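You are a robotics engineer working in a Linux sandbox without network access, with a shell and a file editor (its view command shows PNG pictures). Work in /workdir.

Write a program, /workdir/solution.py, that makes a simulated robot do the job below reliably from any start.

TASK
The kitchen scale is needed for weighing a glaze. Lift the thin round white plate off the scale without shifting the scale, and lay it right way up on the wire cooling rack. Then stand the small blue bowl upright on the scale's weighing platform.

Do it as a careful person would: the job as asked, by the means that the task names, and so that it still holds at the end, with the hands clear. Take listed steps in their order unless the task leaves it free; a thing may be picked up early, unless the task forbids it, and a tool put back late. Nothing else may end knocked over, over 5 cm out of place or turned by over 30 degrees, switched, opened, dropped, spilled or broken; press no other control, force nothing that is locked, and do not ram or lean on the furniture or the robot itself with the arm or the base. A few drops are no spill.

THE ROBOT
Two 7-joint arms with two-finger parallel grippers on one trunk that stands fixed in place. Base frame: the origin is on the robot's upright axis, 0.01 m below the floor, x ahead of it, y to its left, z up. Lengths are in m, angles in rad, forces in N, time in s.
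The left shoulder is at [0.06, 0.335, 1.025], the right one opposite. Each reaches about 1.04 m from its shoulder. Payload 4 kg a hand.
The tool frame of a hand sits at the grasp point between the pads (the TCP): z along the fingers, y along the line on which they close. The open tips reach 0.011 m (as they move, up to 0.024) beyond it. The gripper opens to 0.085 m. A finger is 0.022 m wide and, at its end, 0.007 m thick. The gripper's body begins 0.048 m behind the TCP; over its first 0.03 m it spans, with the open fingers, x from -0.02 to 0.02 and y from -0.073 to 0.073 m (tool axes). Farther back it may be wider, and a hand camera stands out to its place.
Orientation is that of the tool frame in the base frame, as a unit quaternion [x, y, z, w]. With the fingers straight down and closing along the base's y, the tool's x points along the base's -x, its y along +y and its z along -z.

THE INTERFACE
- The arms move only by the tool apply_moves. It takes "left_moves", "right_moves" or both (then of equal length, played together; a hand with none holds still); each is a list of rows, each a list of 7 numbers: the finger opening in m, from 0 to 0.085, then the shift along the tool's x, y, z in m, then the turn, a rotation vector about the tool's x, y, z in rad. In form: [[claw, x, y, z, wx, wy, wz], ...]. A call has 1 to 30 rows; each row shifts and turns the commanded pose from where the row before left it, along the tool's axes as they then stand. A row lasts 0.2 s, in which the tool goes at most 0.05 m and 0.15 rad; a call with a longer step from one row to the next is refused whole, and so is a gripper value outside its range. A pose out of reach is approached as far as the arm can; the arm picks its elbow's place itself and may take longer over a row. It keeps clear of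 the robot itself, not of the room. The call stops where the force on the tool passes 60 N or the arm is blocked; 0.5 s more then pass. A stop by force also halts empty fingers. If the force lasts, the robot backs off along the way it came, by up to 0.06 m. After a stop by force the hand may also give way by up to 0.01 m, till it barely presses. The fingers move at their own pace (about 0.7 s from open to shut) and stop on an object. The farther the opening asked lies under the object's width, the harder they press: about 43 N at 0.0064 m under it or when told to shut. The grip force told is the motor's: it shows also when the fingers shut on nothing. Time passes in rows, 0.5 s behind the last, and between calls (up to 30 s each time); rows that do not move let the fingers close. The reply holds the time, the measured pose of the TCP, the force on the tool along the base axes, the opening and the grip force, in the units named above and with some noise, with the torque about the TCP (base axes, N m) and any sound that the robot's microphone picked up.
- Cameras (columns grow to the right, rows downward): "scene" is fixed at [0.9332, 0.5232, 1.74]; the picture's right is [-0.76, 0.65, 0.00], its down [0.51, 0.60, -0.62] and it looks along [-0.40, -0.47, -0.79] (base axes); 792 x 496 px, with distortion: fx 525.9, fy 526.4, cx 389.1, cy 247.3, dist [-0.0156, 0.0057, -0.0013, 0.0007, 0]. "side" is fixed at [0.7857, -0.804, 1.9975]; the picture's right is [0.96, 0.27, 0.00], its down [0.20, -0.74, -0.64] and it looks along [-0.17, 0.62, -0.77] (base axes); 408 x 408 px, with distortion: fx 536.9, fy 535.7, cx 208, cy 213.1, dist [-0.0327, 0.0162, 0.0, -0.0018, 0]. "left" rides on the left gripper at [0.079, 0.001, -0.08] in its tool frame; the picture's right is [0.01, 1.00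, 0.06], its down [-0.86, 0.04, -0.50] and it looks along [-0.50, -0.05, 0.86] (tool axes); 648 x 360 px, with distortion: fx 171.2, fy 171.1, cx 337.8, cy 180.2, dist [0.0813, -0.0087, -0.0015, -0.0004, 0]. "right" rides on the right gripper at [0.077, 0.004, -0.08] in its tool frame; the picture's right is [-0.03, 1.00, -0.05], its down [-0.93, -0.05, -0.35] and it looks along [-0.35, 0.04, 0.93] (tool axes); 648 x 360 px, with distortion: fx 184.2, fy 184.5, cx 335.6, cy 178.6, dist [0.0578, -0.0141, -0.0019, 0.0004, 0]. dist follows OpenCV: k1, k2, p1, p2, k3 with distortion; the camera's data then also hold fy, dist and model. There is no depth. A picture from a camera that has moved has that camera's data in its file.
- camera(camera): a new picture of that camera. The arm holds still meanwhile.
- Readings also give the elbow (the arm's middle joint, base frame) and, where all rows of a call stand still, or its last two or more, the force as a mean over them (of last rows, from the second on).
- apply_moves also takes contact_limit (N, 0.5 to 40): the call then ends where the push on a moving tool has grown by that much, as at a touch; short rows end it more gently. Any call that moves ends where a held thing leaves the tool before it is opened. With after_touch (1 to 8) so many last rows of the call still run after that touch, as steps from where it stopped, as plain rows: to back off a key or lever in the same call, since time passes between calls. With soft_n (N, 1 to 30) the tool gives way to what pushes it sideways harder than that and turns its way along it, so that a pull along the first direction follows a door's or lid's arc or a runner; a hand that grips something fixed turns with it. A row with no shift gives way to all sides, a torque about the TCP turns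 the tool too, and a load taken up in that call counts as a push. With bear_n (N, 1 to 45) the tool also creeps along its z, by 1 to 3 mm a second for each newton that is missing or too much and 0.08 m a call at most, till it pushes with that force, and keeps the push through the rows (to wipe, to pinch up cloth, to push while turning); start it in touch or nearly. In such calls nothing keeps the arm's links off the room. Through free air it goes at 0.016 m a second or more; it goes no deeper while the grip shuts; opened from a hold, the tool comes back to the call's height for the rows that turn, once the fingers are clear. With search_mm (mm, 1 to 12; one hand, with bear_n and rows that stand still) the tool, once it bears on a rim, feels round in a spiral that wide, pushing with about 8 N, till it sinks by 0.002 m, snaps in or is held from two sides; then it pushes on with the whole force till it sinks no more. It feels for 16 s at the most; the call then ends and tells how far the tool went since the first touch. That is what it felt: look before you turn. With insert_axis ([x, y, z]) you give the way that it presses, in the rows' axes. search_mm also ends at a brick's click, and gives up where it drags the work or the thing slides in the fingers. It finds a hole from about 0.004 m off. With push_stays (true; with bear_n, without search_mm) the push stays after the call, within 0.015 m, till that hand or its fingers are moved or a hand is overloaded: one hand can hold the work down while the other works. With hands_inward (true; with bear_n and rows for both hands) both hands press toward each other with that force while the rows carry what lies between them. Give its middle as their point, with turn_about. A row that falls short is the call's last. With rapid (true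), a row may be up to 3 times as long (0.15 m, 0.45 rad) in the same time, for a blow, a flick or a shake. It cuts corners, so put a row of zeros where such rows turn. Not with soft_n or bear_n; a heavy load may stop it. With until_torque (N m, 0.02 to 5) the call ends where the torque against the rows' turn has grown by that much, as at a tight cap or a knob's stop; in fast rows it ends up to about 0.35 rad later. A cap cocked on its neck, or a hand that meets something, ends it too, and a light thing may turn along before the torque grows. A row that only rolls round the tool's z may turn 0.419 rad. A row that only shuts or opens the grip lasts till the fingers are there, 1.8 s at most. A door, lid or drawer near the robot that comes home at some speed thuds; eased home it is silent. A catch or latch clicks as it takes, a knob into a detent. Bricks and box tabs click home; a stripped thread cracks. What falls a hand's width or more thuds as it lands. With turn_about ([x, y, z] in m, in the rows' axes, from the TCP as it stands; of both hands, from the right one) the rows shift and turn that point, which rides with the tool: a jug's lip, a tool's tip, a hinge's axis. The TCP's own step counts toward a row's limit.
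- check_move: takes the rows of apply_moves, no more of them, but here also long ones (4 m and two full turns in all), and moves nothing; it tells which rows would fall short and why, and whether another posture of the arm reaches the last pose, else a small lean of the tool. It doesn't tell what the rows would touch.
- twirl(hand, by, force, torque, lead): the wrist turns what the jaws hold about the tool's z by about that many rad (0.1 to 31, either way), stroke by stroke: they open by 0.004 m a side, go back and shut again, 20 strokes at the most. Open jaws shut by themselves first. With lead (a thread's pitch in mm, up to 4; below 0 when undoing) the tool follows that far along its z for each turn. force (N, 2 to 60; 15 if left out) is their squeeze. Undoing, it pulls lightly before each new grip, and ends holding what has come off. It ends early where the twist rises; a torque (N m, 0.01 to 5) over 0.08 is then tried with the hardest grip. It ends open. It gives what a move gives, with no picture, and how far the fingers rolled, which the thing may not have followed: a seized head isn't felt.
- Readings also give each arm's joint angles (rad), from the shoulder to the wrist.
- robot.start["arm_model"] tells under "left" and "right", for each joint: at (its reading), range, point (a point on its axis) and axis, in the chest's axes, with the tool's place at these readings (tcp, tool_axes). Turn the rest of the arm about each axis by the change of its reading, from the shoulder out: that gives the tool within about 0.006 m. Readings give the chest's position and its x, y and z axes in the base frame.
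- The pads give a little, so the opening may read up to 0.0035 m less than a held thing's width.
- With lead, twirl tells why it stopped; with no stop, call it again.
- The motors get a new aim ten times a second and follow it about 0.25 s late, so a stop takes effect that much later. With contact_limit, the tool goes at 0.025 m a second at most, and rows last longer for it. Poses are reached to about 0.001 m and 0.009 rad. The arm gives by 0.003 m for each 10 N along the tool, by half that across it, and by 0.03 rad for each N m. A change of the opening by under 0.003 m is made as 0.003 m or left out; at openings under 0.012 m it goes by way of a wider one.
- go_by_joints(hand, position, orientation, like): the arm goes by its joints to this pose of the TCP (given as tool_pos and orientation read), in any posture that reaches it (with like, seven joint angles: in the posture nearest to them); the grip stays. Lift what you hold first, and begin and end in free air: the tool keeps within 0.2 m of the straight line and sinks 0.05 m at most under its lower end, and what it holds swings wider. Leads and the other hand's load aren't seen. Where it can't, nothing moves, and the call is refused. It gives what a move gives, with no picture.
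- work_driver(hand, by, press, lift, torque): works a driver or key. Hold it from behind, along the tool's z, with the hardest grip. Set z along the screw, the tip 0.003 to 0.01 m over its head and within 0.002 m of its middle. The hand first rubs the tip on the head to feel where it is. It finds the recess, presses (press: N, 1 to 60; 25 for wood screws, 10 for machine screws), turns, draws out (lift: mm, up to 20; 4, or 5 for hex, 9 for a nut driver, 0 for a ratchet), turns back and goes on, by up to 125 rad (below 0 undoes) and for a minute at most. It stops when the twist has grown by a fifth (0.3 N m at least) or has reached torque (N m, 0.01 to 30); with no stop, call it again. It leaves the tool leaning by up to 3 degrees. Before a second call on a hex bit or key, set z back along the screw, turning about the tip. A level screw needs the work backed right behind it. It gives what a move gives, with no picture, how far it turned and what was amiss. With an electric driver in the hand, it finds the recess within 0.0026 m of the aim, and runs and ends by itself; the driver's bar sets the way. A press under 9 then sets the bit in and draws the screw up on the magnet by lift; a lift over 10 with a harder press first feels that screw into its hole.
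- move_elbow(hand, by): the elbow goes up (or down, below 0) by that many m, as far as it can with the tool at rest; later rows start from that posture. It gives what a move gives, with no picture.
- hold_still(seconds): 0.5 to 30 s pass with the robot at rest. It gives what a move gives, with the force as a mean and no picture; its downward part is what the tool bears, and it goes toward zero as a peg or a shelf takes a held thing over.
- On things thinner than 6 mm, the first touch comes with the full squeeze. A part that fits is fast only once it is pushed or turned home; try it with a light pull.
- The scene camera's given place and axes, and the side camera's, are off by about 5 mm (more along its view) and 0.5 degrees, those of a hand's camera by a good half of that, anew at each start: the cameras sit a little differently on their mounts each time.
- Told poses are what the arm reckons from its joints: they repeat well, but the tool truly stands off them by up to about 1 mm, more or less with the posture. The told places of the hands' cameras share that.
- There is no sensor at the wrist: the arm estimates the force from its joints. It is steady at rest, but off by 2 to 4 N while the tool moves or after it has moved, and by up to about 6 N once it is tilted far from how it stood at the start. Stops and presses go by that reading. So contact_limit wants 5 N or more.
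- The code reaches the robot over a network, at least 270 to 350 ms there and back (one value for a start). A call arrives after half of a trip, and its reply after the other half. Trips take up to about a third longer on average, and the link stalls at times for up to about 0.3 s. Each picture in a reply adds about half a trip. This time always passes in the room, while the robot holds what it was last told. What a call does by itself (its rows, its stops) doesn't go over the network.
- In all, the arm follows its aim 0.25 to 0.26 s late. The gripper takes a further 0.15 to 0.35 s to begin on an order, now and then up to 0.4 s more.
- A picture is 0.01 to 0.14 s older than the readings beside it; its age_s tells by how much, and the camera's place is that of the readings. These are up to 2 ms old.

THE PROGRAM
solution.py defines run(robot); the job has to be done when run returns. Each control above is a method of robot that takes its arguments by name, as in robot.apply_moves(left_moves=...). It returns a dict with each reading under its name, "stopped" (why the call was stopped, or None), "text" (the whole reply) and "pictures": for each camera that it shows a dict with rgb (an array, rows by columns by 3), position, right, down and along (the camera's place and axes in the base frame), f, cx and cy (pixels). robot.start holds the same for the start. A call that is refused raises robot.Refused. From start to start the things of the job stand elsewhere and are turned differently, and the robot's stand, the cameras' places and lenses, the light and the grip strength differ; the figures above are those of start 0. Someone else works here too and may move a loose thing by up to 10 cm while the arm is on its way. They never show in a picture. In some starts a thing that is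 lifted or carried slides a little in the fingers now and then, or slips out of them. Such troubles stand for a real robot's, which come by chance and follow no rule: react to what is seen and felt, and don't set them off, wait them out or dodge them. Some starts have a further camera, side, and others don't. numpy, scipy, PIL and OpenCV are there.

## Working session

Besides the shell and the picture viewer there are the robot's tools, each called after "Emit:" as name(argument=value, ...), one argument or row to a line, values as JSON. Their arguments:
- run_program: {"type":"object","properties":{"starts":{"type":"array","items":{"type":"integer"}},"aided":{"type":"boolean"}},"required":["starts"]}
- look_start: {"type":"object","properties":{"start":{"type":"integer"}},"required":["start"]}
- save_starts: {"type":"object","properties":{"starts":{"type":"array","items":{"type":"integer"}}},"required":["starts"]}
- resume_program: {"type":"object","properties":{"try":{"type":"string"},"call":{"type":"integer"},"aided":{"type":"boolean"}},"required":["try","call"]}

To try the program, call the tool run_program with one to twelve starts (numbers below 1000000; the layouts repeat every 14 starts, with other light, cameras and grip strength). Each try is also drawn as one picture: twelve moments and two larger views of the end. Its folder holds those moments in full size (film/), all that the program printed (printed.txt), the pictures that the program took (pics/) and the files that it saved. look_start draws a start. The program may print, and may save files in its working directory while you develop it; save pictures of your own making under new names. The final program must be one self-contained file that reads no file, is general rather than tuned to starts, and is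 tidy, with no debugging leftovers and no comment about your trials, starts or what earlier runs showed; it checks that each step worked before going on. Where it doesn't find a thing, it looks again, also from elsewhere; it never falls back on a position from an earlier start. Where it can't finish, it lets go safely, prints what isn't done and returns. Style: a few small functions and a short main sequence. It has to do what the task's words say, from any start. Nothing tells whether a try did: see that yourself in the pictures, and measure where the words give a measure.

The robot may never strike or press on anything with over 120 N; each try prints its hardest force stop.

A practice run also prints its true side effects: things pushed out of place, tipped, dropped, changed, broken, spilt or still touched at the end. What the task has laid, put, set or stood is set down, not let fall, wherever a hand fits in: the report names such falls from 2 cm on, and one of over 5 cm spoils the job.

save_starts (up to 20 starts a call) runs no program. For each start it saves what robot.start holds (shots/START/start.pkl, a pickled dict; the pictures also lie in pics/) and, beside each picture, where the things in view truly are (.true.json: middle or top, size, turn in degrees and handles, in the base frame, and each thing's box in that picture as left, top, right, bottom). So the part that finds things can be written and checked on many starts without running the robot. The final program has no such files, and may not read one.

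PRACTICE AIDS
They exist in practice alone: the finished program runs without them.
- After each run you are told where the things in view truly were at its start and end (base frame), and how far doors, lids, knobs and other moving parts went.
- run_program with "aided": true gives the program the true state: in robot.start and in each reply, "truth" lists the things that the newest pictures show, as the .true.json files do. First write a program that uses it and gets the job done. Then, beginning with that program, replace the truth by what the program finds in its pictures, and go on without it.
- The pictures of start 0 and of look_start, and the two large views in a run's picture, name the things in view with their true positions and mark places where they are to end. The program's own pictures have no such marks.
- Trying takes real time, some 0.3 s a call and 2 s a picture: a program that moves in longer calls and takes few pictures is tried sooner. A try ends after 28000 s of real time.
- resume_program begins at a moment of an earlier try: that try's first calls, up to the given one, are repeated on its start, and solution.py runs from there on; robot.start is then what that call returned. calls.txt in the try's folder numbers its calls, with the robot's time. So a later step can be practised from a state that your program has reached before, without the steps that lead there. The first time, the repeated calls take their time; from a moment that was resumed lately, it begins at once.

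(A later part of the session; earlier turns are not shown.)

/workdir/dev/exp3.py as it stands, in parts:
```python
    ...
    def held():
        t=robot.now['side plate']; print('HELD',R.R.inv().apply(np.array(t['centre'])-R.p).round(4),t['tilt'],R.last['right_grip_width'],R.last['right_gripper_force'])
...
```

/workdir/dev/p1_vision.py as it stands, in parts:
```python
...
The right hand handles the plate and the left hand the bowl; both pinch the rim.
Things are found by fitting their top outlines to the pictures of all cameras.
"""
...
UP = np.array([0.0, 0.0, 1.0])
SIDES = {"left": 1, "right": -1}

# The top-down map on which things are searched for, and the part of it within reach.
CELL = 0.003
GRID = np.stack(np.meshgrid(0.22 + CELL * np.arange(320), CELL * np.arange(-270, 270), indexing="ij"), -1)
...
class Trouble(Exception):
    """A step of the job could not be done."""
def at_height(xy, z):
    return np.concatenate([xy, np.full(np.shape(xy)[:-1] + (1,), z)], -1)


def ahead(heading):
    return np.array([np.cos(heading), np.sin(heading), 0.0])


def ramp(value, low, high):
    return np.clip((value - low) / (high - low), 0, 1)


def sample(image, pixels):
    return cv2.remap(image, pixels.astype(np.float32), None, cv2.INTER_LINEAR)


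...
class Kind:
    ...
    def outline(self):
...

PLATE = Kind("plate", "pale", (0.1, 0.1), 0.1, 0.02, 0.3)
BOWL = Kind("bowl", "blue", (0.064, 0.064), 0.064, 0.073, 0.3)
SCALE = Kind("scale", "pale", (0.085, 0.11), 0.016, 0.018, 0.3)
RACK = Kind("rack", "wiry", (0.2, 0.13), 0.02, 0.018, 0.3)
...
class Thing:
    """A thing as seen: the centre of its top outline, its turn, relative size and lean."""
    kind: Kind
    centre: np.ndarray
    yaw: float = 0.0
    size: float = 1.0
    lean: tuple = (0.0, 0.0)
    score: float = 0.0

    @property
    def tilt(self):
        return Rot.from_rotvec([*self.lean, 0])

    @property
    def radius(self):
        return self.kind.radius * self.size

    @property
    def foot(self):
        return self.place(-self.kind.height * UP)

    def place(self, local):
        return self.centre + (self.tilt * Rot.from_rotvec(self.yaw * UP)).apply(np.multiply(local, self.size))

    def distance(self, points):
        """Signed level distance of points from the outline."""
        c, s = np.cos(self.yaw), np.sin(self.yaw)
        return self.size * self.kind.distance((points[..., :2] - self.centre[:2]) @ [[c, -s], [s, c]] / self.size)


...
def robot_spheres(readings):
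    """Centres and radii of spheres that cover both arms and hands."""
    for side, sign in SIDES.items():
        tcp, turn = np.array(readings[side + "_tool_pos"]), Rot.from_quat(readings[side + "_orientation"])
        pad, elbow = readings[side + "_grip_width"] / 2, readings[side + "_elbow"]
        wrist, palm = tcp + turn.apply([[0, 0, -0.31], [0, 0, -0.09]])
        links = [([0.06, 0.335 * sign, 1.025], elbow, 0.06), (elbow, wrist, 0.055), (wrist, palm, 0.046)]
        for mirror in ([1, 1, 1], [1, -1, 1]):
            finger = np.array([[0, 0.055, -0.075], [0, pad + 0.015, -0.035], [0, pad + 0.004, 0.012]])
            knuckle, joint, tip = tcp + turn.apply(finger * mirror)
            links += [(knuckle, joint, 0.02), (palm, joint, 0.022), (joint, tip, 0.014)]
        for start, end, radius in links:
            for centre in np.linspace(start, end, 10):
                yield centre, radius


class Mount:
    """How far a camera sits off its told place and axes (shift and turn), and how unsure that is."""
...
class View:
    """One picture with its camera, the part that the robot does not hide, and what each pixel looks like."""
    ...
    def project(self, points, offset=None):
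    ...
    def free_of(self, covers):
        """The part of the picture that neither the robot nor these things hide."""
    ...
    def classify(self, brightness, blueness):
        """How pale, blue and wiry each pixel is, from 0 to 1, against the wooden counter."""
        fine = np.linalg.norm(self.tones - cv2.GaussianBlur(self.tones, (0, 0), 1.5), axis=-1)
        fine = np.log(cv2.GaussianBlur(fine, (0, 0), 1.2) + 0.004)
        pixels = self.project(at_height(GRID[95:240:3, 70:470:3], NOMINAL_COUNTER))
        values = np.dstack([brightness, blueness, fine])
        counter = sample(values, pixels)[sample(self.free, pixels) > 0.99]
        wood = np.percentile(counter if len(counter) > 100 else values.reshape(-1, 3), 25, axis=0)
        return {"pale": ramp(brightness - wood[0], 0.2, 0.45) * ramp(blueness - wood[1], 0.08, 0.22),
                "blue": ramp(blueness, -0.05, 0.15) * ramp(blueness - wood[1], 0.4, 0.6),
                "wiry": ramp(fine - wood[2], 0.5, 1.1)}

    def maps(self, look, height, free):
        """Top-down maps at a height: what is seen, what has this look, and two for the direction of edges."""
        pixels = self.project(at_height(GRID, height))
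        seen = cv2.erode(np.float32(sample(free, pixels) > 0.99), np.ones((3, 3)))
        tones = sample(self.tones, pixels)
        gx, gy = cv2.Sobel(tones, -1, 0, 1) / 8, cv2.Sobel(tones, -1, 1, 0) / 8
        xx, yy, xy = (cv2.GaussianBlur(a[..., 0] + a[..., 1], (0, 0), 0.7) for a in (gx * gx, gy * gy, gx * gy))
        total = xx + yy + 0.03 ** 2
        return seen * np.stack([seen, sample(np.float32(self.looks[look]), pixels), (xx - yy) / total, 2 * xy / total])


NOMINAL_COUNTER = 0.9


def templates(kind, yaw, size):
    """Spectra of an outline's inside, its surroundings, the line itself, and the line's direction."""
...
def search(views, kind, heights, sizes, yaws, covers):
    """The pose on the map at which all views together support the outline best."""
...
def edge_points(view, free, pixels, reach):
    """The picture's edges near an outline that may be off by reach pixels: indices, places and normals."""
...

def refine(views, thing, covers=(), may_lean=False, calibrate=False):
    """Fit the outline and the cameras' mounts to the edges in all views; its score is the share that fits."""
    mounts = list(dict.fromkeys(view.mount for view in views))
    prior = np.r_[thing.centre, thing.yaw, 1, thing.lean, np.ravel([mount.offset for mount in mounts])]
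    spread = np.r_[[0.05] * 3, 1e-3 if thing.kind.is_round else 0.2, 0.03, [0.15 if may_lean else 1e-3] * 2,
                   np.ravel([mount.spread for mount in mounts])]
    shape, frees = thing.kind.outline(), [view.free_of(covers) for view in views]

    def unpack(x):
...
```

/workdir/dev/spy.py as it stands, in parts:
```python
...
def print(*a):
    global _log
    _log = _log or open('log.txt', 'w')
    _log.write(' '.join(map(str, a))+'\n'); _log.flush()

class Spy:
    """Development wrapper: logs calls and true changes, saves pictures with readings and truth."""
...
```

View /workdir/dbg/all_scene.png

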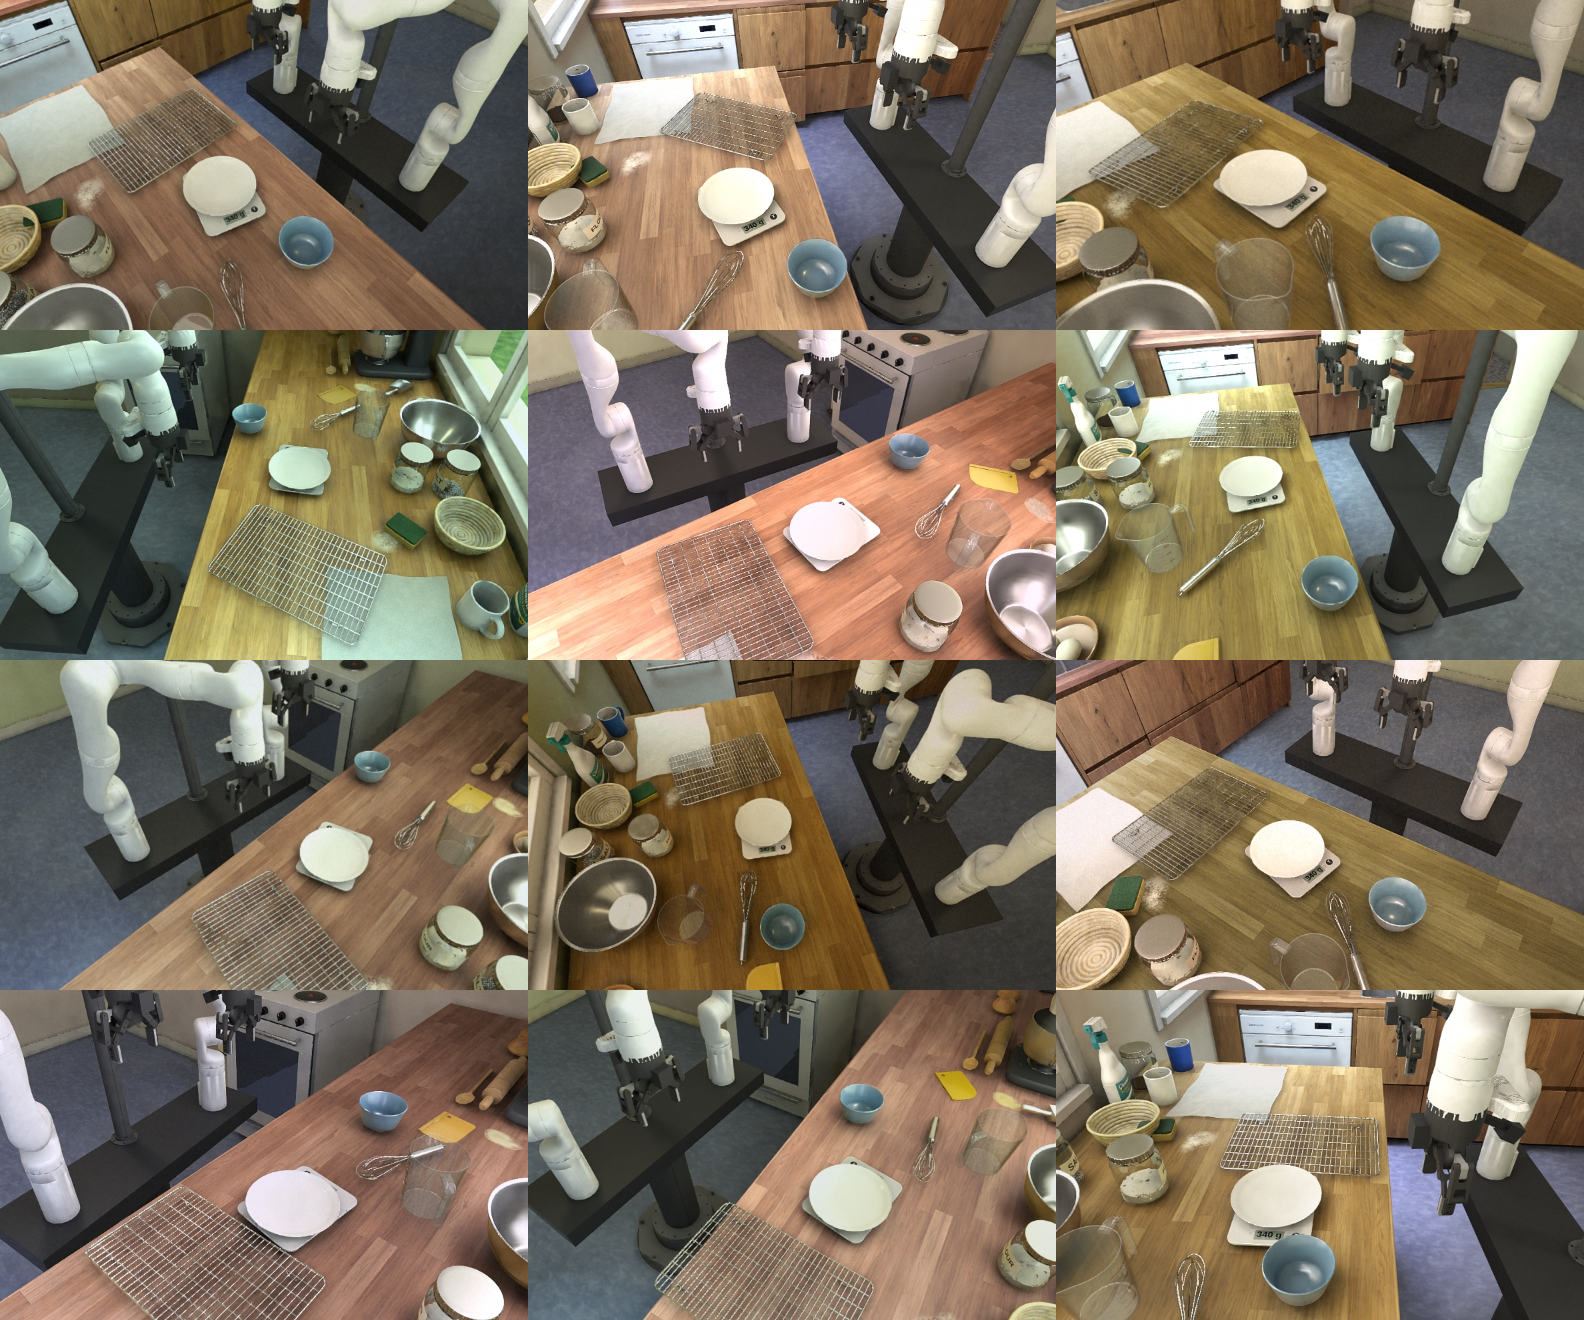

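```bash
cd /workdir && python3 - <<'EOF'
s=open('dev/p1_vision.py').read()
s=s.replace('''NOMINAL_COUNTER = 0.9


''','')
s=s.replace('''SIDES = {"left": 1, "right": -1}
''','''SIDES = {"left": 1, "right": -1}
NOMINAL_COUNTER = 0.9  # where the search for heights begins
''')
s=s.replace('''    score: float = 0.0

    @property
    def tilt''','''    score: float = 0.0
    measured: bool = False

    @property
    def tilt''')
s=s.replace('''    def distance(self, points):
        """Signed level''','''    def moved(self, pivot, shift, turn):
        normal = (turn * self.tilt).apply(UP)
        return replace(self, centre=pivot + shift + turn.apply(self.centre - pivot), lean=(-normal[1], normal[0]))

    def distance(self, points):
        """Signed level''')
a=s.index('def refine(')
s=s[:a]+'''def refine(views, thing, covers=(), calibrate=False):
    """Fit the outline and the cameras' mounts to the edges in all views; its score is the share that fits."""
    mounts = list(dict.fromkeys(view.mount for view in views))
    prior = np.r_[thing.centre, thing.yaw, thing.lean, thing.size, np.ravel([mount.offset for mount in mounts])]
    freedom = [0.05, 0.05, 0.05, 0.001, 0.1, 0.1] if thing.kind.is_round else [0.05, 0.05, 1e-4, 0.2, 1e-4, 1e-4]
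    spread = np.r_[freedom, 1e-4 if thing.measured else 0.03, np.ravel([mount.spread for mount in mounts])]
    shape, frees = thing.kind.outline(), [view.free_of(covers) for view in views]

    def unpack(x):
        x = prior + x * spread
        fitted = replace(thing, centre=x[:3], yaw=x[3], lean=tuple(x[4:6]), size=x[6])
        return fitted, dict(zip(mounts, x[7:].reshape(-1, 6)))

    def outlines(x, scale=1.0):
        fitted, offsets = unpack(x)
        points = fitted.place(scale * shape)
        return [view.project(points, offsets[view.mount]) for view in views]

    def gaps(x):
        return np.concatenate([((pixels[index] - places) * normals).sum(1)
                               for pixels, (index, places, normals) in zip(outlines(x), edges)])

    def misfit(x):
        gap = gaps(x)
        return np.r_[0.7 * np.sign(gap) * np.sqrt(np.log1p((gap / 0.8) ** 2)), x]

    def along(images, x, scale=1.0):
        return np.concatenate([sample(image, pixels[None])[0] for image, pixels in zip(images, outlines(x, scale))])

    x = np.zeros(len(prior))
    for reach in (8, 6, 4, 2, 0):
        edges = [edge_points(view, free, pixels, reach) for view, free, pixels in zip(views, frees, outlines(x))]
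        x = least_squares(misfit, x, method="lm", ftol=1e-3).x
    fitted, offsets = unpack(x)
    on_edge = (abs(gaps(x)) < 1).sum() / max((along(frees, x) > 0.99).sum(), 80)
    inside = along([view.looks[thing.kind.look] for view in views], x, 0.88)[along(frees, x, 0.88) > 0.99]
    fitted.score = on_edge * min(1.0, 1.5 * inside.sum() / max(len(inside), 1))
    if calibrate and fitted.score > 0.75:
        fitted.measured = True
        for mount in mounts:
            mount.offset, mount.spread = offsets[mount], np.array([0.001, 0.001, 0.0015, 0.002, 0.002, 0.002])
    return fitted
'''
s=s.replace('''        return {"pale": ramp(brightness - wood[0], 0.2, 0.45) * ramp(blueness - wood[1], 0.08, 0.22),''','''        return {"pale": ramp(brightness - wood[0], 0.2, 0.45) * ramp(blueness - wood[1], 0.08, 0.22),''')
s=s.replace('''    return np.clip((value - low) / (high - low), 0, 1)''','''    return np.float32(np.clip((value - low) / (high - low), 0, 1))''')
s=s.replace('sample(np.float32(self.looks[look]), pixels)','sample(self.looks[look], pixels)')
s=s.replace('''(0.1, 0.1), 0.1, 0.02, 0.3)''','''(0.1, 0.1), 0.1, 0.02, 0.6)''').replace('''0.064, 0.073, 0.3)''','''0.064, 0.073, 0.6)''').replace('''0.016, 0.018, 0.3)''','''0.016, 0.018, 0.5)''')
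open('dev/p1_vision.py','w').write(s)
EOF
cat > dev/p2_motion.py <<'EOF'


# ---------------------------------------------------------------- the robot in the kitchen

class Hand:
    """One arm with its gripper and the kind of thing that it carries."""

    def __init__(self, kitchen, side):
        self.kitchen, self.side, self.sign = kitchen, side, SIDES[side]
        self.shoulder = np.array([0.06, 0.335 * self.sign, 1.025])
        self.claw, self.load = 0.085, None

    @property
    def position(self):
        return np.array(self.kitchen.readings[self.side + "_tool_pos"])

    @property
    def turn(self):
        return Rot.from_quat(self.kitchen.readings[self.side + "_orientation"])

    @property
    def heading(self):
        across = self.turn.apply([self.sign, 0, 0])
        return np.arctan2(across[0], -across[1])

    @property
    def holding(self):
        return self.claw == 0 and 0.0015 < self.kitchen.readings[self.side + "_grip_width"] < 0.02

    def bearing(self, point):
        return np.arctan2(point[1] - self.shoulder[1], point[0] - self.shoulder[0])

    def axes(self, heading, dip):
        """The tool's turn with the fingers dip degrees below level, one over the other, the camera inward."""
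        along = np.cos(np.radians(dip)) * ahead(heading) - np.sin(np.radians(dip)) * UP
        across = self.sign * np.cross(ahead(heading), UP)
        return Rot.from_matrix(np.c_[across, np.cross(along, across), along])

    def play(self, rows, **options):
        rows = [[float(self.claw), *map(float, row)] for row in rows]
        self.kitchen.readings = self.kitchen.robot.apply_moves(**{self.side + "_moves": rows}, **options)
        return not self.kitchen.readings["stopped"]

    def grip(self, claw):
        self.claw = claw
        self.play(np.zeros((2, 6)))

    def move(self, position, turn=None, step=0.04, **options):
        """Go straight to a pose; tells whether nothing stopped the move."""
        start, start_turn = self.position, self.turn
        shift = position - start
        spin = np.zeros(3) if turn is None else (start_turn.inv() * turn).as_rotvec()
        count = 1 + int(max(np.linalg.norm(shift) / step, np.linalg.norm(spin) / (0.02 + 2.5 * step)))
        rows = [np.r_[(start_turn * Rot.from_rotvec(spin * i / count)).inv().apply(shift), spin] / count
                for i in range(count)]
        free = all(self.play(rows[i:i + 30], **options) for i in range(0, count, 30))
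        if self.load:
            things = self.kitchen.things
            things[self.load] = things[self.load].moved(start, self.position - start, self.turn * start_turn.inv())
        return free

    def travel(self, position, turn, posture=None):
        """Take the empty hand to a pose, high over everything unless the pose is close by."""
        if np.linalg.norm(position - self.position) > 0.035 or (turn.inv() * self.turn).magnitude() > 0.3:
            height = self.kitchen.counter + 0.2
            if self.position[2] < height - 0.01:
                self.move(at_height(self.position[:2], height))
            above = at_height(position[:2], max(position[2], height))
            if not (posture and self.swing(above, turn, posture)):
                self.move(above, turn)
        if not self.move(position, turn, step=0.025):
            raise Trouble(f"the {self.side} hand met something on its way")

    def swing(self, position, turn, posture):
        """Go to a pose by the joints, ending near this posture; tells whether there was a way."""
        try:
            self.kitchen.readings = self.kitchen.robot.go_by_joints(
                hand=self.side, position=position.tolist(), orientation=turn.as_quat().tolist(), like=posture)
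        except self.kitchen.robot.Refused:
            return False
        return True

    def watch(self, point, distance, dip, roll=0, swing=0):
        """Aim the hand's camera at a point; the angles are in degrees, swing brings the hand outward."""
        turn = self.axes(self.bearing(point) - self.sign * np.radians(swing), dip)
        turn = turn * Rot.from_rotvec(self.sign * np.radians(roll) * UP)
        self.claw = 0.085
        self.travel(point - turn.apply([0.078 - 0.17 * distance, 0, distance - 0.08]), turn)


class Kitchen:
    """The robot with its cameras, and where it last saw each thing."""

    def __init__(self, robot):
        self.robot, self.readings = robot, robot.start
        self.mounts = {camera: Mount(camera in SIDES) for camera in robot.start["pictures"]}
        self.left, self.right = Hand(self, "left"), Hand(self, "right")
        self.things, self.counter = {}, NOMINAL_COUNTER

    def look(self, cameras):
        return [View(self.robot.camera(camera=camera)["pictures"][camera], self.mounts[camera], self.readings)
                for camera in cameras]

    def spot(self, kind, views):
        """The best fit of a thing in these views: near its last place or else anywhere."""
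        covers = [] if kind.is_round else [thing for thing in self.things.values() if thing.kind not in (kind, RACK)]
        known = self.things.get(kind)
        fits = [refine(views, known, covers)] if known and kind is not RACK else []
        if not fits or fits[0].score < 0.8:
            heights = self.counter + kind.height + (np.arange(-0.024, 0.07, 0.012) if kind.is_round else np.zeros(1))
            yaws = [0] if kind.is_round else np.radians(np.arange(0, 180, 5))
            sizes = [known.size] if known else [0.96, 1, 1.04] if kind.is_round else [1]
            rough = replace(search(views, kind, heights, sizes, yaws, covers), measured=bool(known and known.measured))
            fits.append(rough if kind is RACK else refine(views, rough, covers))
        return max(fits, key=lambda fit: fit.score)

    def find(self, scout, *kinds):
        """Find things in new pictures of all cameras; the empty scout hand looks from elsewhere if need be."""
        views = self.look(self.mounts)
        for kind in kinds:
            lookouts = [(0.42, 50, 0, 0), (0.48, 45, -60, 30), (0.48, 45, 60, 15)]
            while (thing := self.spot(kind, views)).score < kind.min_score:
                if not lookouts:
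                    raise Trouble(f"the {kind.name} is nowhere to be seen")
                in_front = at_height(scout.shoulder[:2] * [1, 0.6] + [0.6, 0], self.counter)
                scout.watch(self.things[kind].centre if kind in self.things else in_front, *lookouts.pop(0))
                views = self.look(self.mounts)
            self.things[kind] = thing
        return [self.things[kind] for kind in kinds]

    def measure(self, hand, kind):
        """Look at a thing with the hand turned three ways, which fixes its size and how the cameras sit."""
        for _ in range(3):
            [thing], views = self.find(hand, kind), []
            for dip, roll, swing in ((60, 55, 10), (62, -110, 10), (42, 0, 0)):
                hand.watch(thing.centre, 0.21 + 0.8 * thing.radius, dip, roll, swing)
                views += self.look([hand.side])
            views += self.look(camera for camera in self.mounts if camera not in SIDES)
            thing = refine(views, thing, calibrate=True)
            if thing.measured:
                self.things[kind] = thing
                return thing
        raise Trouble(f"the {kind.name} could not be measured")

    def clearance(self, points):
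        """How far these points stay from the counter, the scale, the rack and the bowl."""
        gaps = [np.maximum(thing.distance(points) - 0.015 * (kind is BOWL), points[:, 2] - thing.centre[2])
                for kind, thing in self.things.items() if kind is not PLATE]
        return np.min(gaps + [points[:, 2] - self.counter])


def approach(kitchen, hand, kind, plan, posture=None):
    """Bring the open hand next to a thing and follow it if it is moved; returns the pinch to make."""
    for _ in range(5):
        planned = kitchen.things[kind]
        pinch = plan(kitchen, hand, planned)
        hand.claw = pinch.opening
        hand.travel(pinch.position + pinch.standoff, pinch.turn, posture)
        [seen] = kitchen.find(hand, kind)
        shift = seen.place(pinch.on_rim) - planned.place(pinch.on_rim)
        if np.linalg.norm(pinch.position + pinch.standoff + shift - hand.position) < 0.008:
            return replace(pinch, position=pinch.position + shift)
    raise Trouble(f"the {kind.name} can't be reached")


def lower(kitchen, hand, support, force):
    """Lower what the hand holds until it is felt to stand on a support of about this height."""
    for _ in range(3):
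        gap = kitchen.things[hand.load].foot[2] - support
        touched = not hand.move(hand.position - (max(gap, 0) + 0.018) * UP, step=0.002, contact_limit=force)
        if not hand.holding or touched and kitchen.things[hand.load].foot[2] < support + 0.01:
            return


@dataclass
class Pinch:
    """A pinch on a rim: the tool's pose, the opening, the way to where the hand waits, the place on the thing."""
    position: np.ndarray
    turn: Rot
    opening: float
    standoff: np.ndarray
    on_rim: np.ndarray
    firm: bool = True


# ---------------------------------------------------------------- the plate

FINGERTIP = 0.0235
PLATE_OPENING = 0.02
ELBOW_OUT = [0.1, 0.7, -0.9, 1.7, 1.5, 1.3, 0.0]
# The underside of the right hand in tool axes: fingertip, finger, knuckle, camera and wrist.
UNDERSIDE = np.array([[x, y, z] for x in (-0.011, 0.011) for y, z in ((-0.017, FINGERTIP), (-0.03, -0.02), (-0.066, -0.068))]
                     + [[0.1, -0.025, -0.08], [0, -0.045, -0.14], [0, -0.045, -0.2]])
# Ways to pinch the plate: how far the fingers reach over the rim, their dip, and the tool's height over the rim.
DEEP, SHALLOW, WEDGED, STEEP = (0.028, 27, 0.003), (0.015, 27, 0.003), (0.019, 31, 0.008), (0.014, 42, 0.007)


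def best_heading(kitchen, hand, centre, pose_at):
    """The heading whose pose keeps the hand clearest and suits the arm best, and the room that it leaves."""
    options = []
    for offset in np.radians(np.arange(-60, 91, 2)):
        heading = hand.bearing(centre) - 0.5 + offset
        position, turn = pose_at(heading)
        if 0.32 < np.linalg.norm(position - turn.apply(0.31 * UP) - hand.shoulder) < 0.69:
            points = position + turn.apply(UNDERSIDE)
            room = kitchen.clearance(np.vstack([points, points - 0.035 * ahead(heading) + 0.003 * UP]))
            options.append((min(room, 0.01) - 0.002 * abs(offset), heading, room))
    if not options:
        raise Trouble("the plate or the rack is out of reach")
    return max(options)[1:]


def plan_plate_pinch(kitchen, hand, plate):
    """The deepest pinch on the plate's rim that leaves room for the lower finger."""
    def pose_at(heading):
        turn = plate.tilt * hand.axes(heading, dip)
        return plate.place(-PLATE.radius * ahead(heading)) + turn.apply([0, height, depth - FINGERTIP]), turn

    ways = [(DEEP, 0.005), (SHALLOW, 0.003), (WEDGED, -0.001), (STEEP, -0.001)]
    for way, margin in ways:
        depth, dip, height = way
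        heading, room = best_heading(kitchen, hand, plate.centre, pose_at)
        if room > margin and (way is not SHALLOW or kitchen.things[SCALE].distance(plate.centre) < -0.05):
            return Pinch(*pose_at(heading), PLATE_OPENING, 0.032 * UP - (depth + 0.015) * ahead(heading),
                         -PLATE.radius * ahead(heading), firm=way is not SHALLOW)
    raise Trouble("there is no room for a finger under the plate's rim")


def pick_up_plate(kitchen, hand):
    """Pinch the rim and lift; a plate that overhangs the scale too little is first set a bit farther out."""
    for _ in range(3):
        pinch = approach(kitchen, hand, PLATE, plan_plate_pinch, ELBOW_OUT)
        outward = -kitchen.things[PLATE].tilt.apply(ahead(hand.heading))
        if not (hand.move(pinch.position + 0.035 * outward + 0.003 * UP, step=0.004, contact_limit=7)
                and hand.move(pinch.position, step=0.003, contact_limit=7)):
            return False
        hand.grip(0)
        if not hand.holding:
            return False
        hand.load = PLATE
        if pinch.firm:
            height = max(hand.position[2] + 0.015, kitchen.counter + SCALE.height + 0.047)
            return hand.move(at_height(hand.position[:2], height), hand.axes(hand.heading, 25.5), step=0.004)
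        for shift in (0.004 * UP, 0.022 * outward, -0.004 * UP):
            hand.move(hand.position + shift, step=0.003)
        hand.load = None
        hand.grip(PLATE_OPENING)
        hand.move(hand.position + 0.03 * outward, step=0.005)
        hand.move(hand.position + 0.03 * UP, step=0.01)
    return False


def carry_plate(kitchen, hand):
    """Carry the plate low over the middle of the rack; tells whether it is there and still held."""
    def pose_at(heading):
        swing = Rot.from_rotvec((heading - hand.heading) * UP)
        position = rack.centre + swing.apply(hand.position - plate.centre)
        return at_height(position[:2], rack.centre[2] + 0.047), hand.axes(heading, 25.5)

    plate, rack = kitchen.find(kitchen.left, PLATE, RACK)
    for _ in range(3):
        heading, _ = best_heading(kitchen, hand, rack.centre, pose_at)
        if not (hand.holding and hand.move(*pose_at(heading), step=0.012)):
            return False
        plate, rack = kitchen.find(kitchen.left, PLATE, RACK)
        if np.linalg.norm((plate.centre - rack.centre)[:2]) < 0.025:
            break
    return hand.holding


def release_plate(kitchen, hand):
    """Lay the plate down, far edge first, and slide the lower finger out from under its rim."""
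    if hand.holding:
        hand.move(hand.position - 0.006 * UP, hand.axes(hand.heading, 33), step=0.003)
        lower(kitchen, hand, kitchen.counter + RACK.height, 9)
        hand.move(hand.position + 0.008 * UP, step=0.003)
        hand.grip(PLATE_OPENING)
    hand.load = None
    hand.move(hand.position - 0.05 * ahead(hand.heading), step=0.004)
    hand.move(hand.position + 0.1 * UP)


def plate_is_on_rack(kitchen, hand):
    hand.watch(kitchen.things[PLATE].centre, 0.36, 60)
    plate, rack = kitchen.find(hand, PLATE, RACK)
    lies_flat = plate.tilt.magnitude() < 0.08 and abs(plate.foot[2] - rack.centre[2]) < 0.008
    return lies_flat and rack.distance(plate.centre) < -0.075


# ---------------------------------------------------------------- the bowl

def plan_bowl_pinch(kitchen, hand, bowl):
    """A pinch from above on the side of the rim that faces the shoulder."""
    heading = hand.bearing(bowl.centre)
    turn, on_rim = bowl.tilt * hand.axes(heading, 75), -(BOWL.radius - 0.001) * ahead(heading)
    return Pinch(bowl.place(on_rim) + turn.apply(0.003 * UP), turn, 0.036, turn.apply(-0.055 * UP), on_rim)


def pick_up_bowl(kitchen, hand):
    pinch = approach(kitchen, hand, BOWL, plan_bowl_pinch)
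    if not hand.move(pinch.position, step=0.005, contact_limit=7):
        return False
    hand.grip(0)
    if not hand.holding:
        return False
    hand.load = BOWL
    rise = kitchen.counter + SCALE.height + 0.018 - kitchen.things[BOWL].foot[2]
    return hand.move(hand.position + max(rise, 0.01) * UP, step=0.006)


def platform_centre(kitchen):
    """The middle of the weighing platform, which lies off the scale's centre away from the dark display."""
    scale, views = kitchen.things[SCALE], kitchen.look(kitchen.mounts)
    display = np.array([[x, y, 0] for x in np.linspace(-0.03, 0.02, 11) for y in (-0.092, -0.087, -0.082)])
    darker = 0
    for view in views:
        pixels = view.project(np.stack([scale.place(display), scale.place(-display)]))
        seen = sample(view.free_of([kitchen.things[BOWL]]), pixels).min(0)
        this_end, other_end = sample(view.tones[..., 0], pixels)
        darker += seen @ (other_end - this_end)
    return scale.place([0, 0.018 * np.sign(darker), 0])


def way_is_bare(kitchen, start, end):
    """Whether the cameras show nothing but counter and scale along the way between two points."""
    covers = [kitchen.things[BOWL], kitchen.things[SCALE]]
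    seen, busy = sum(view.maps("wiry", kitchen.counter + 0.025, view.free_of(covers))[:2]
                     for view in kitchen.look(kitchen.mounts))
    busy = cv2.blur(busy, (9, 9)) / np.maximum(cv2.blur(seen, (9, 9)), 1)
    near = np.min([np.linalg.norm(GRID - point[:2], axis=-1) for point in np.linspace(start, end, 15)], 0) < 0.06
    print('busy', busy[near].max())
    return busy[near].max() < 0.6


def carry_bowl(kitchen, hand):
    """Carry the bowl, level, over the weighing platform; tells whether it is there and still held."""
    bowl, scale = kitchen.find(kitchen.right, BOWL, SCALE)
    off_centre = platform_centre(kitchen) - scale.centre
    if not way_is_bare(kitchen, bowl.foot, scale.centre):
        hand.move(hand.position + 0.03 * UP, step=0.008)
    for _ in range(4):
        bowl = kitchen.things[BOWL]
        level = bowl.tilt.inv()
        goal = at_height((scale.centre + off_centre)[:2], bowl.foot[2]) + level.apply(hand.position - bowl.foot)
        if not (hand.holding and hand.move(goal, level * hand.turn, step=0.015)):
            return False
        bowl, scale = kitchen.find(kitchen.right, BOWL, SCALE)
        if np.linalg.norm((bowl.foot - scale.centre - off_centre)[:2]) < 0.007 and bowl.tilt.magnitude() < 0.1:
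            break
    return hand.holding


def release_bowl(kitchen, hand):
    """Stand the bowl down and draw the fingers straight back off its rim."""
    if hand.holding:
        lower(kitchen, hand, kitchen.counter + SCALE.height, 6)
        hand.grip(0.03)
    hand.load = None
    hand.move(hand.position - hand.turn.apply(0.12 * UP), step=0.015)


def bowl_is_on_scale(kitchen, hand):
    hand.watch(kitchen.things[BOWL].centre, 0.36, 50, swing=15)
    bowl, scale = kitchen.find(hand, BOWL, SCALE)
    offset = bowl.foot - platform_centre(kitchen)
    return bowl.tilt.magnitude() < 0.12 and abs(offset[2]) < 0.01 and np.linalg.norm(offset[:2]) < 0.025


# ---------------------------------------------------------------- the job

def transfer(kitchen, hand, pick_up, carry, release, is_done):
    """Pick a thing up, carry it over and set it down, anew from where it is if it slips or stands badly."""
    for _ in range(6):
        try:
            if pick_up(kitchen, hand):
                carry(kitchen, hand)
        finally:
            release(kitchen, hand)
        if is_done(kitchen, hand):
            return
    raise Trouble("it did not get there in six attempts")


def move_plate(kitchen):
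    kitchen.left.watch(at_height(np.array([0.65, 0.15]), kitchen.counter), 0.45, 55, swing=25)
    kitchen.counter = kitchen.measure(kitchen.right, PLATE).foot[2] - SCALE.height
    kitchen.find(kitchen.left, BOWL)
    kitchen.find(kitchen.right, SCALE, RACK)
    transfer(kitchen, kitchen.right, pick_up_plate, carry_plate, release_plate, plate_is_on_rack)


def move_bowl(kitchen):
    kitchen.right.watch(kitchen.things[SCALE].centre, 0.42, 50, swing=25)
    kitchen.measure(kitchen.left, BOWL)
    transfer(kitchen, kitchen.left, pick_up_bowl, carry_bowl, release_bowl, bowl_is_on_scale)


def run(robot):
    kitchen = Kitchen(robot)
    to_do = {"lay the plate on the rack": move_plate, "stand the bowl on the scale": move_bowl}
    try:
        for name, step in list(to_do.items()):
            step(kitchen)
            del to_do[name]
        print("Done: the plate lies on the rack and the bowl stands on the scale.")
    except (Trouble, robot.Refused) as trouble:
        print(f"Not done: {'; '.join(to_do)} ({trouble}).")
EOF
cat > dev/spy2.py <<'EOF'


import builtins
def _err(spy, t):
    name = {'plate': 'side plate', 'bowl': 'small bowl', 'scale': 'kitchen scale', 'rack': 'cooling rack'}[t.kind.name]
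    T = spy.now.get(name)
    s = f"{t.kind.name} score {t.score:.2f} size {t.size:.3f} "
    if T is None: return s + f"at {t.centre.round(4)} yaw {np.degrees(t.yaw):.0f} tilt {np.degrees(t.tilt.magnitude()):.1f}"
    mid = t.place(-t.kind.height/2*UP)
    return s + f"err {((mid-T['centre'])*1000).round(1)} " + (f"tilt {np.degrees(t.tilt.magnitude()):.1f}/{T.get('tilt',0)}" if t.kind.is_round else f"yaw {(np.degrees(t.yaw)-T['yaw']+90)%180-90:.0f}")
_run, _spot, _measure, _plan = run, Kitchen.spot, Kitchen.measure, plan_plate_pinch
def _s(self, kind, views):
    t = _spot(self, kind, views); print(f'   SEE@{self.robot.n}', _err(self.robot, t)); return t
def _m(self, hand, kind):
    t = _measure(self, hand, kind); print(f'   MEASURED@{self.robot.n}', _err(self.robot, t)); return t
def plan_plate_pinch(kitchen, hand, plate):
    p = _plan(kitchen, hand, plate); z = p.turn.apply(UP)
    print(f'   PINCH heading {np.degrees(np.arctan2(z[1], z[0])):.0f} dip {np.degrees(np.arcsin(-z[2])):.0f} firm {p.firm} room {kitchen.clearance(p.position+p.turn.apply(UNDERSIDE)):.4f}'); return p
Kitchen.spot, Kitchen.measure = _s, _m
def _traced(f):
    def g(*a):
        print('>>', f.__name__); r = f(*a); print('<<', f.__name__, r); return r
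    return g
for _n in ('pick_up_plate carry_plate release_plate plate_is_on_rack pick_up_bowl carry_bowl release_bowl bowl_is_on_scale way_is_bare').split():
    globals()[_n] = _traced(globals()[_n])
def run(robot):
    np.set_printoptions(suppress=True)
    spy = Spy(robot)
    if NO_SIDE: spy.start = dict(spy.start, pictures={c: p for c, p in spy.start['pictures'].items() if c != 'side'})
    _run(spy)
    builtins.print(open('log.txt').read().strip().split('\n')[-1])
EOF
cat > mk.sh <<'EOF'
#!/bin/bash
# mk.sh final | spy [noside] [extra file]
cd /workdir
if [ "$1" = final ]; then cat dev/p1_vision.py dev/p2_motion.py > solution.py
else cat dev/p1_vision.py dev/p2_motion.py dev/spy.py dev/spy2.py $3 > solution.py; [ "$2" = noside ] && echo "NO_SIDE=True" >> solution.py || echo "NO_SIDE=False" >> solution.py; fi
python3 -c "import ast;ast.parse(open('solution.py').read())"
EOF
chmod +x mk.sh; ./mk.sh spy; python3 -c "import solution"; python3 --version
```

```text
Python 3.13.15
```

Emit:
run_program(
  starts=[0,9],
  aided=true,
)

```text
start 0: the program ran to its end; ended at 240 s after 177 calls; force stops 0; side effects: none; picture: runs/010_start0/film.png
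truly, at the start (base frame, m): side plate middle [0.653, 0.036, 0.938], turned 166.0 degrees; cooling rack top [0.664, -0.246, 0.928], turned -178.0 degrees; small bowl middle [0.606, 0.316, 0.946], turned -50.0 degrees; kitchen scale pan top [0.653, 0.036, 0.928], turned 166.0 degrees; kitchen scale tare button middle [0.626, 0.15, 0.929], slid to -0.0 (shut 0.0, open 0.002); kitchen scale middle [0.658, 0.053, 0.919], turned 166.0 degrees; cooling rack middle [0.664, -0.246, 0.919], turned -178.0 degrees
truly, at the end (base frame, m): side plate middle [0.668, -0.243, 0.938], turned 143.0 degrees; cooling rack top [0.664, -0.246, 0.928], turned -178.0 degrees; small bowl middle [0.659, 0.052, 0.964], turned -50.0 degrees; kitchen scale pan top [0.653, 0.036, 0.928], turned 166.0 degrees; kitchen scale tare button middle [0.626, 0.15, 0.929], slid to -0.0 (shut 0.0, open 0.002); cooling rack middle [0.664, -0.246, 0.919], turned -178.0 degrees; kitchen scale middle [0.658, 0.053, 0.919], turned 166.0 degrees
truly, parts that move: kitchen scale tare button slides from 0 (shut) to 2 (open) mm: -0 at the start, -0 to -0 on the way, -0 at the end
Done: the plate lies on the rack and the bowl stands on the scale.

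start 9: the program ran to its end; ended at 200 s after 135 calls; force stops 0; side effects: none; picture: runs/010_start9/film.png
truly, at the start (base frame, m): side plate middle [0.649, -0.132, 0.932], turned 166.0 degrees; cooling rack top [0.585, -0.357, 0.922], turned 173.0 degrees; small bowl middle [0.679, 0.297, 0.941], turned -115.0 degrees; kitchen scale pan top [0.649, -0.132, 0.922], turned 166.0 degrees; kitchen scale tare button middle [0.622, -0.017, 0.923], slid to -0.0 (shut 0.0, open 0.002); kitchen scale middle [0.654, -0.114, 0.913], turned 166.0 degrees; cooling rack middle [0.585, -0.357, 0.913], turned 173.0 degrees
truly, at the end (base frame, m): side plate middle [0.595, -0.355, 0.932], turned 137.0 degrees; cooling rack top [0.585, -0.357, 0.922], turned 173.0 degrees; small bowl middle [0.652, -0.131, 0.959], turned -114.0 degrees; kitchen scale pan top [0.649, -0.132, 0.922], turned 166.0 degrees; cooling rack middle [0.585, -0.357, 0.913], turned 173.0 degrees; kitchen scale tare button middle [0.622, -0.017, 0.923], slid to -0.0 (shut 0.0, open 0.002); kitchen scale middle [0.654, -0.114, 0.913], turned 166.0 degrees; measuring jug middle [0.885, 0.042, 0.977], turned -60.0 degrees; whisk middle [0.793, 0.16, 0.931], turned -119.0 degrees
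truly, parts that move: kitchen scale tare button slides from 0 (shut) to 2 (open) mm: -0 at the start, -0 to -0 on the way, -0 at the end
Done: the plate lies on the rack and the bowl stands on the scale.
```

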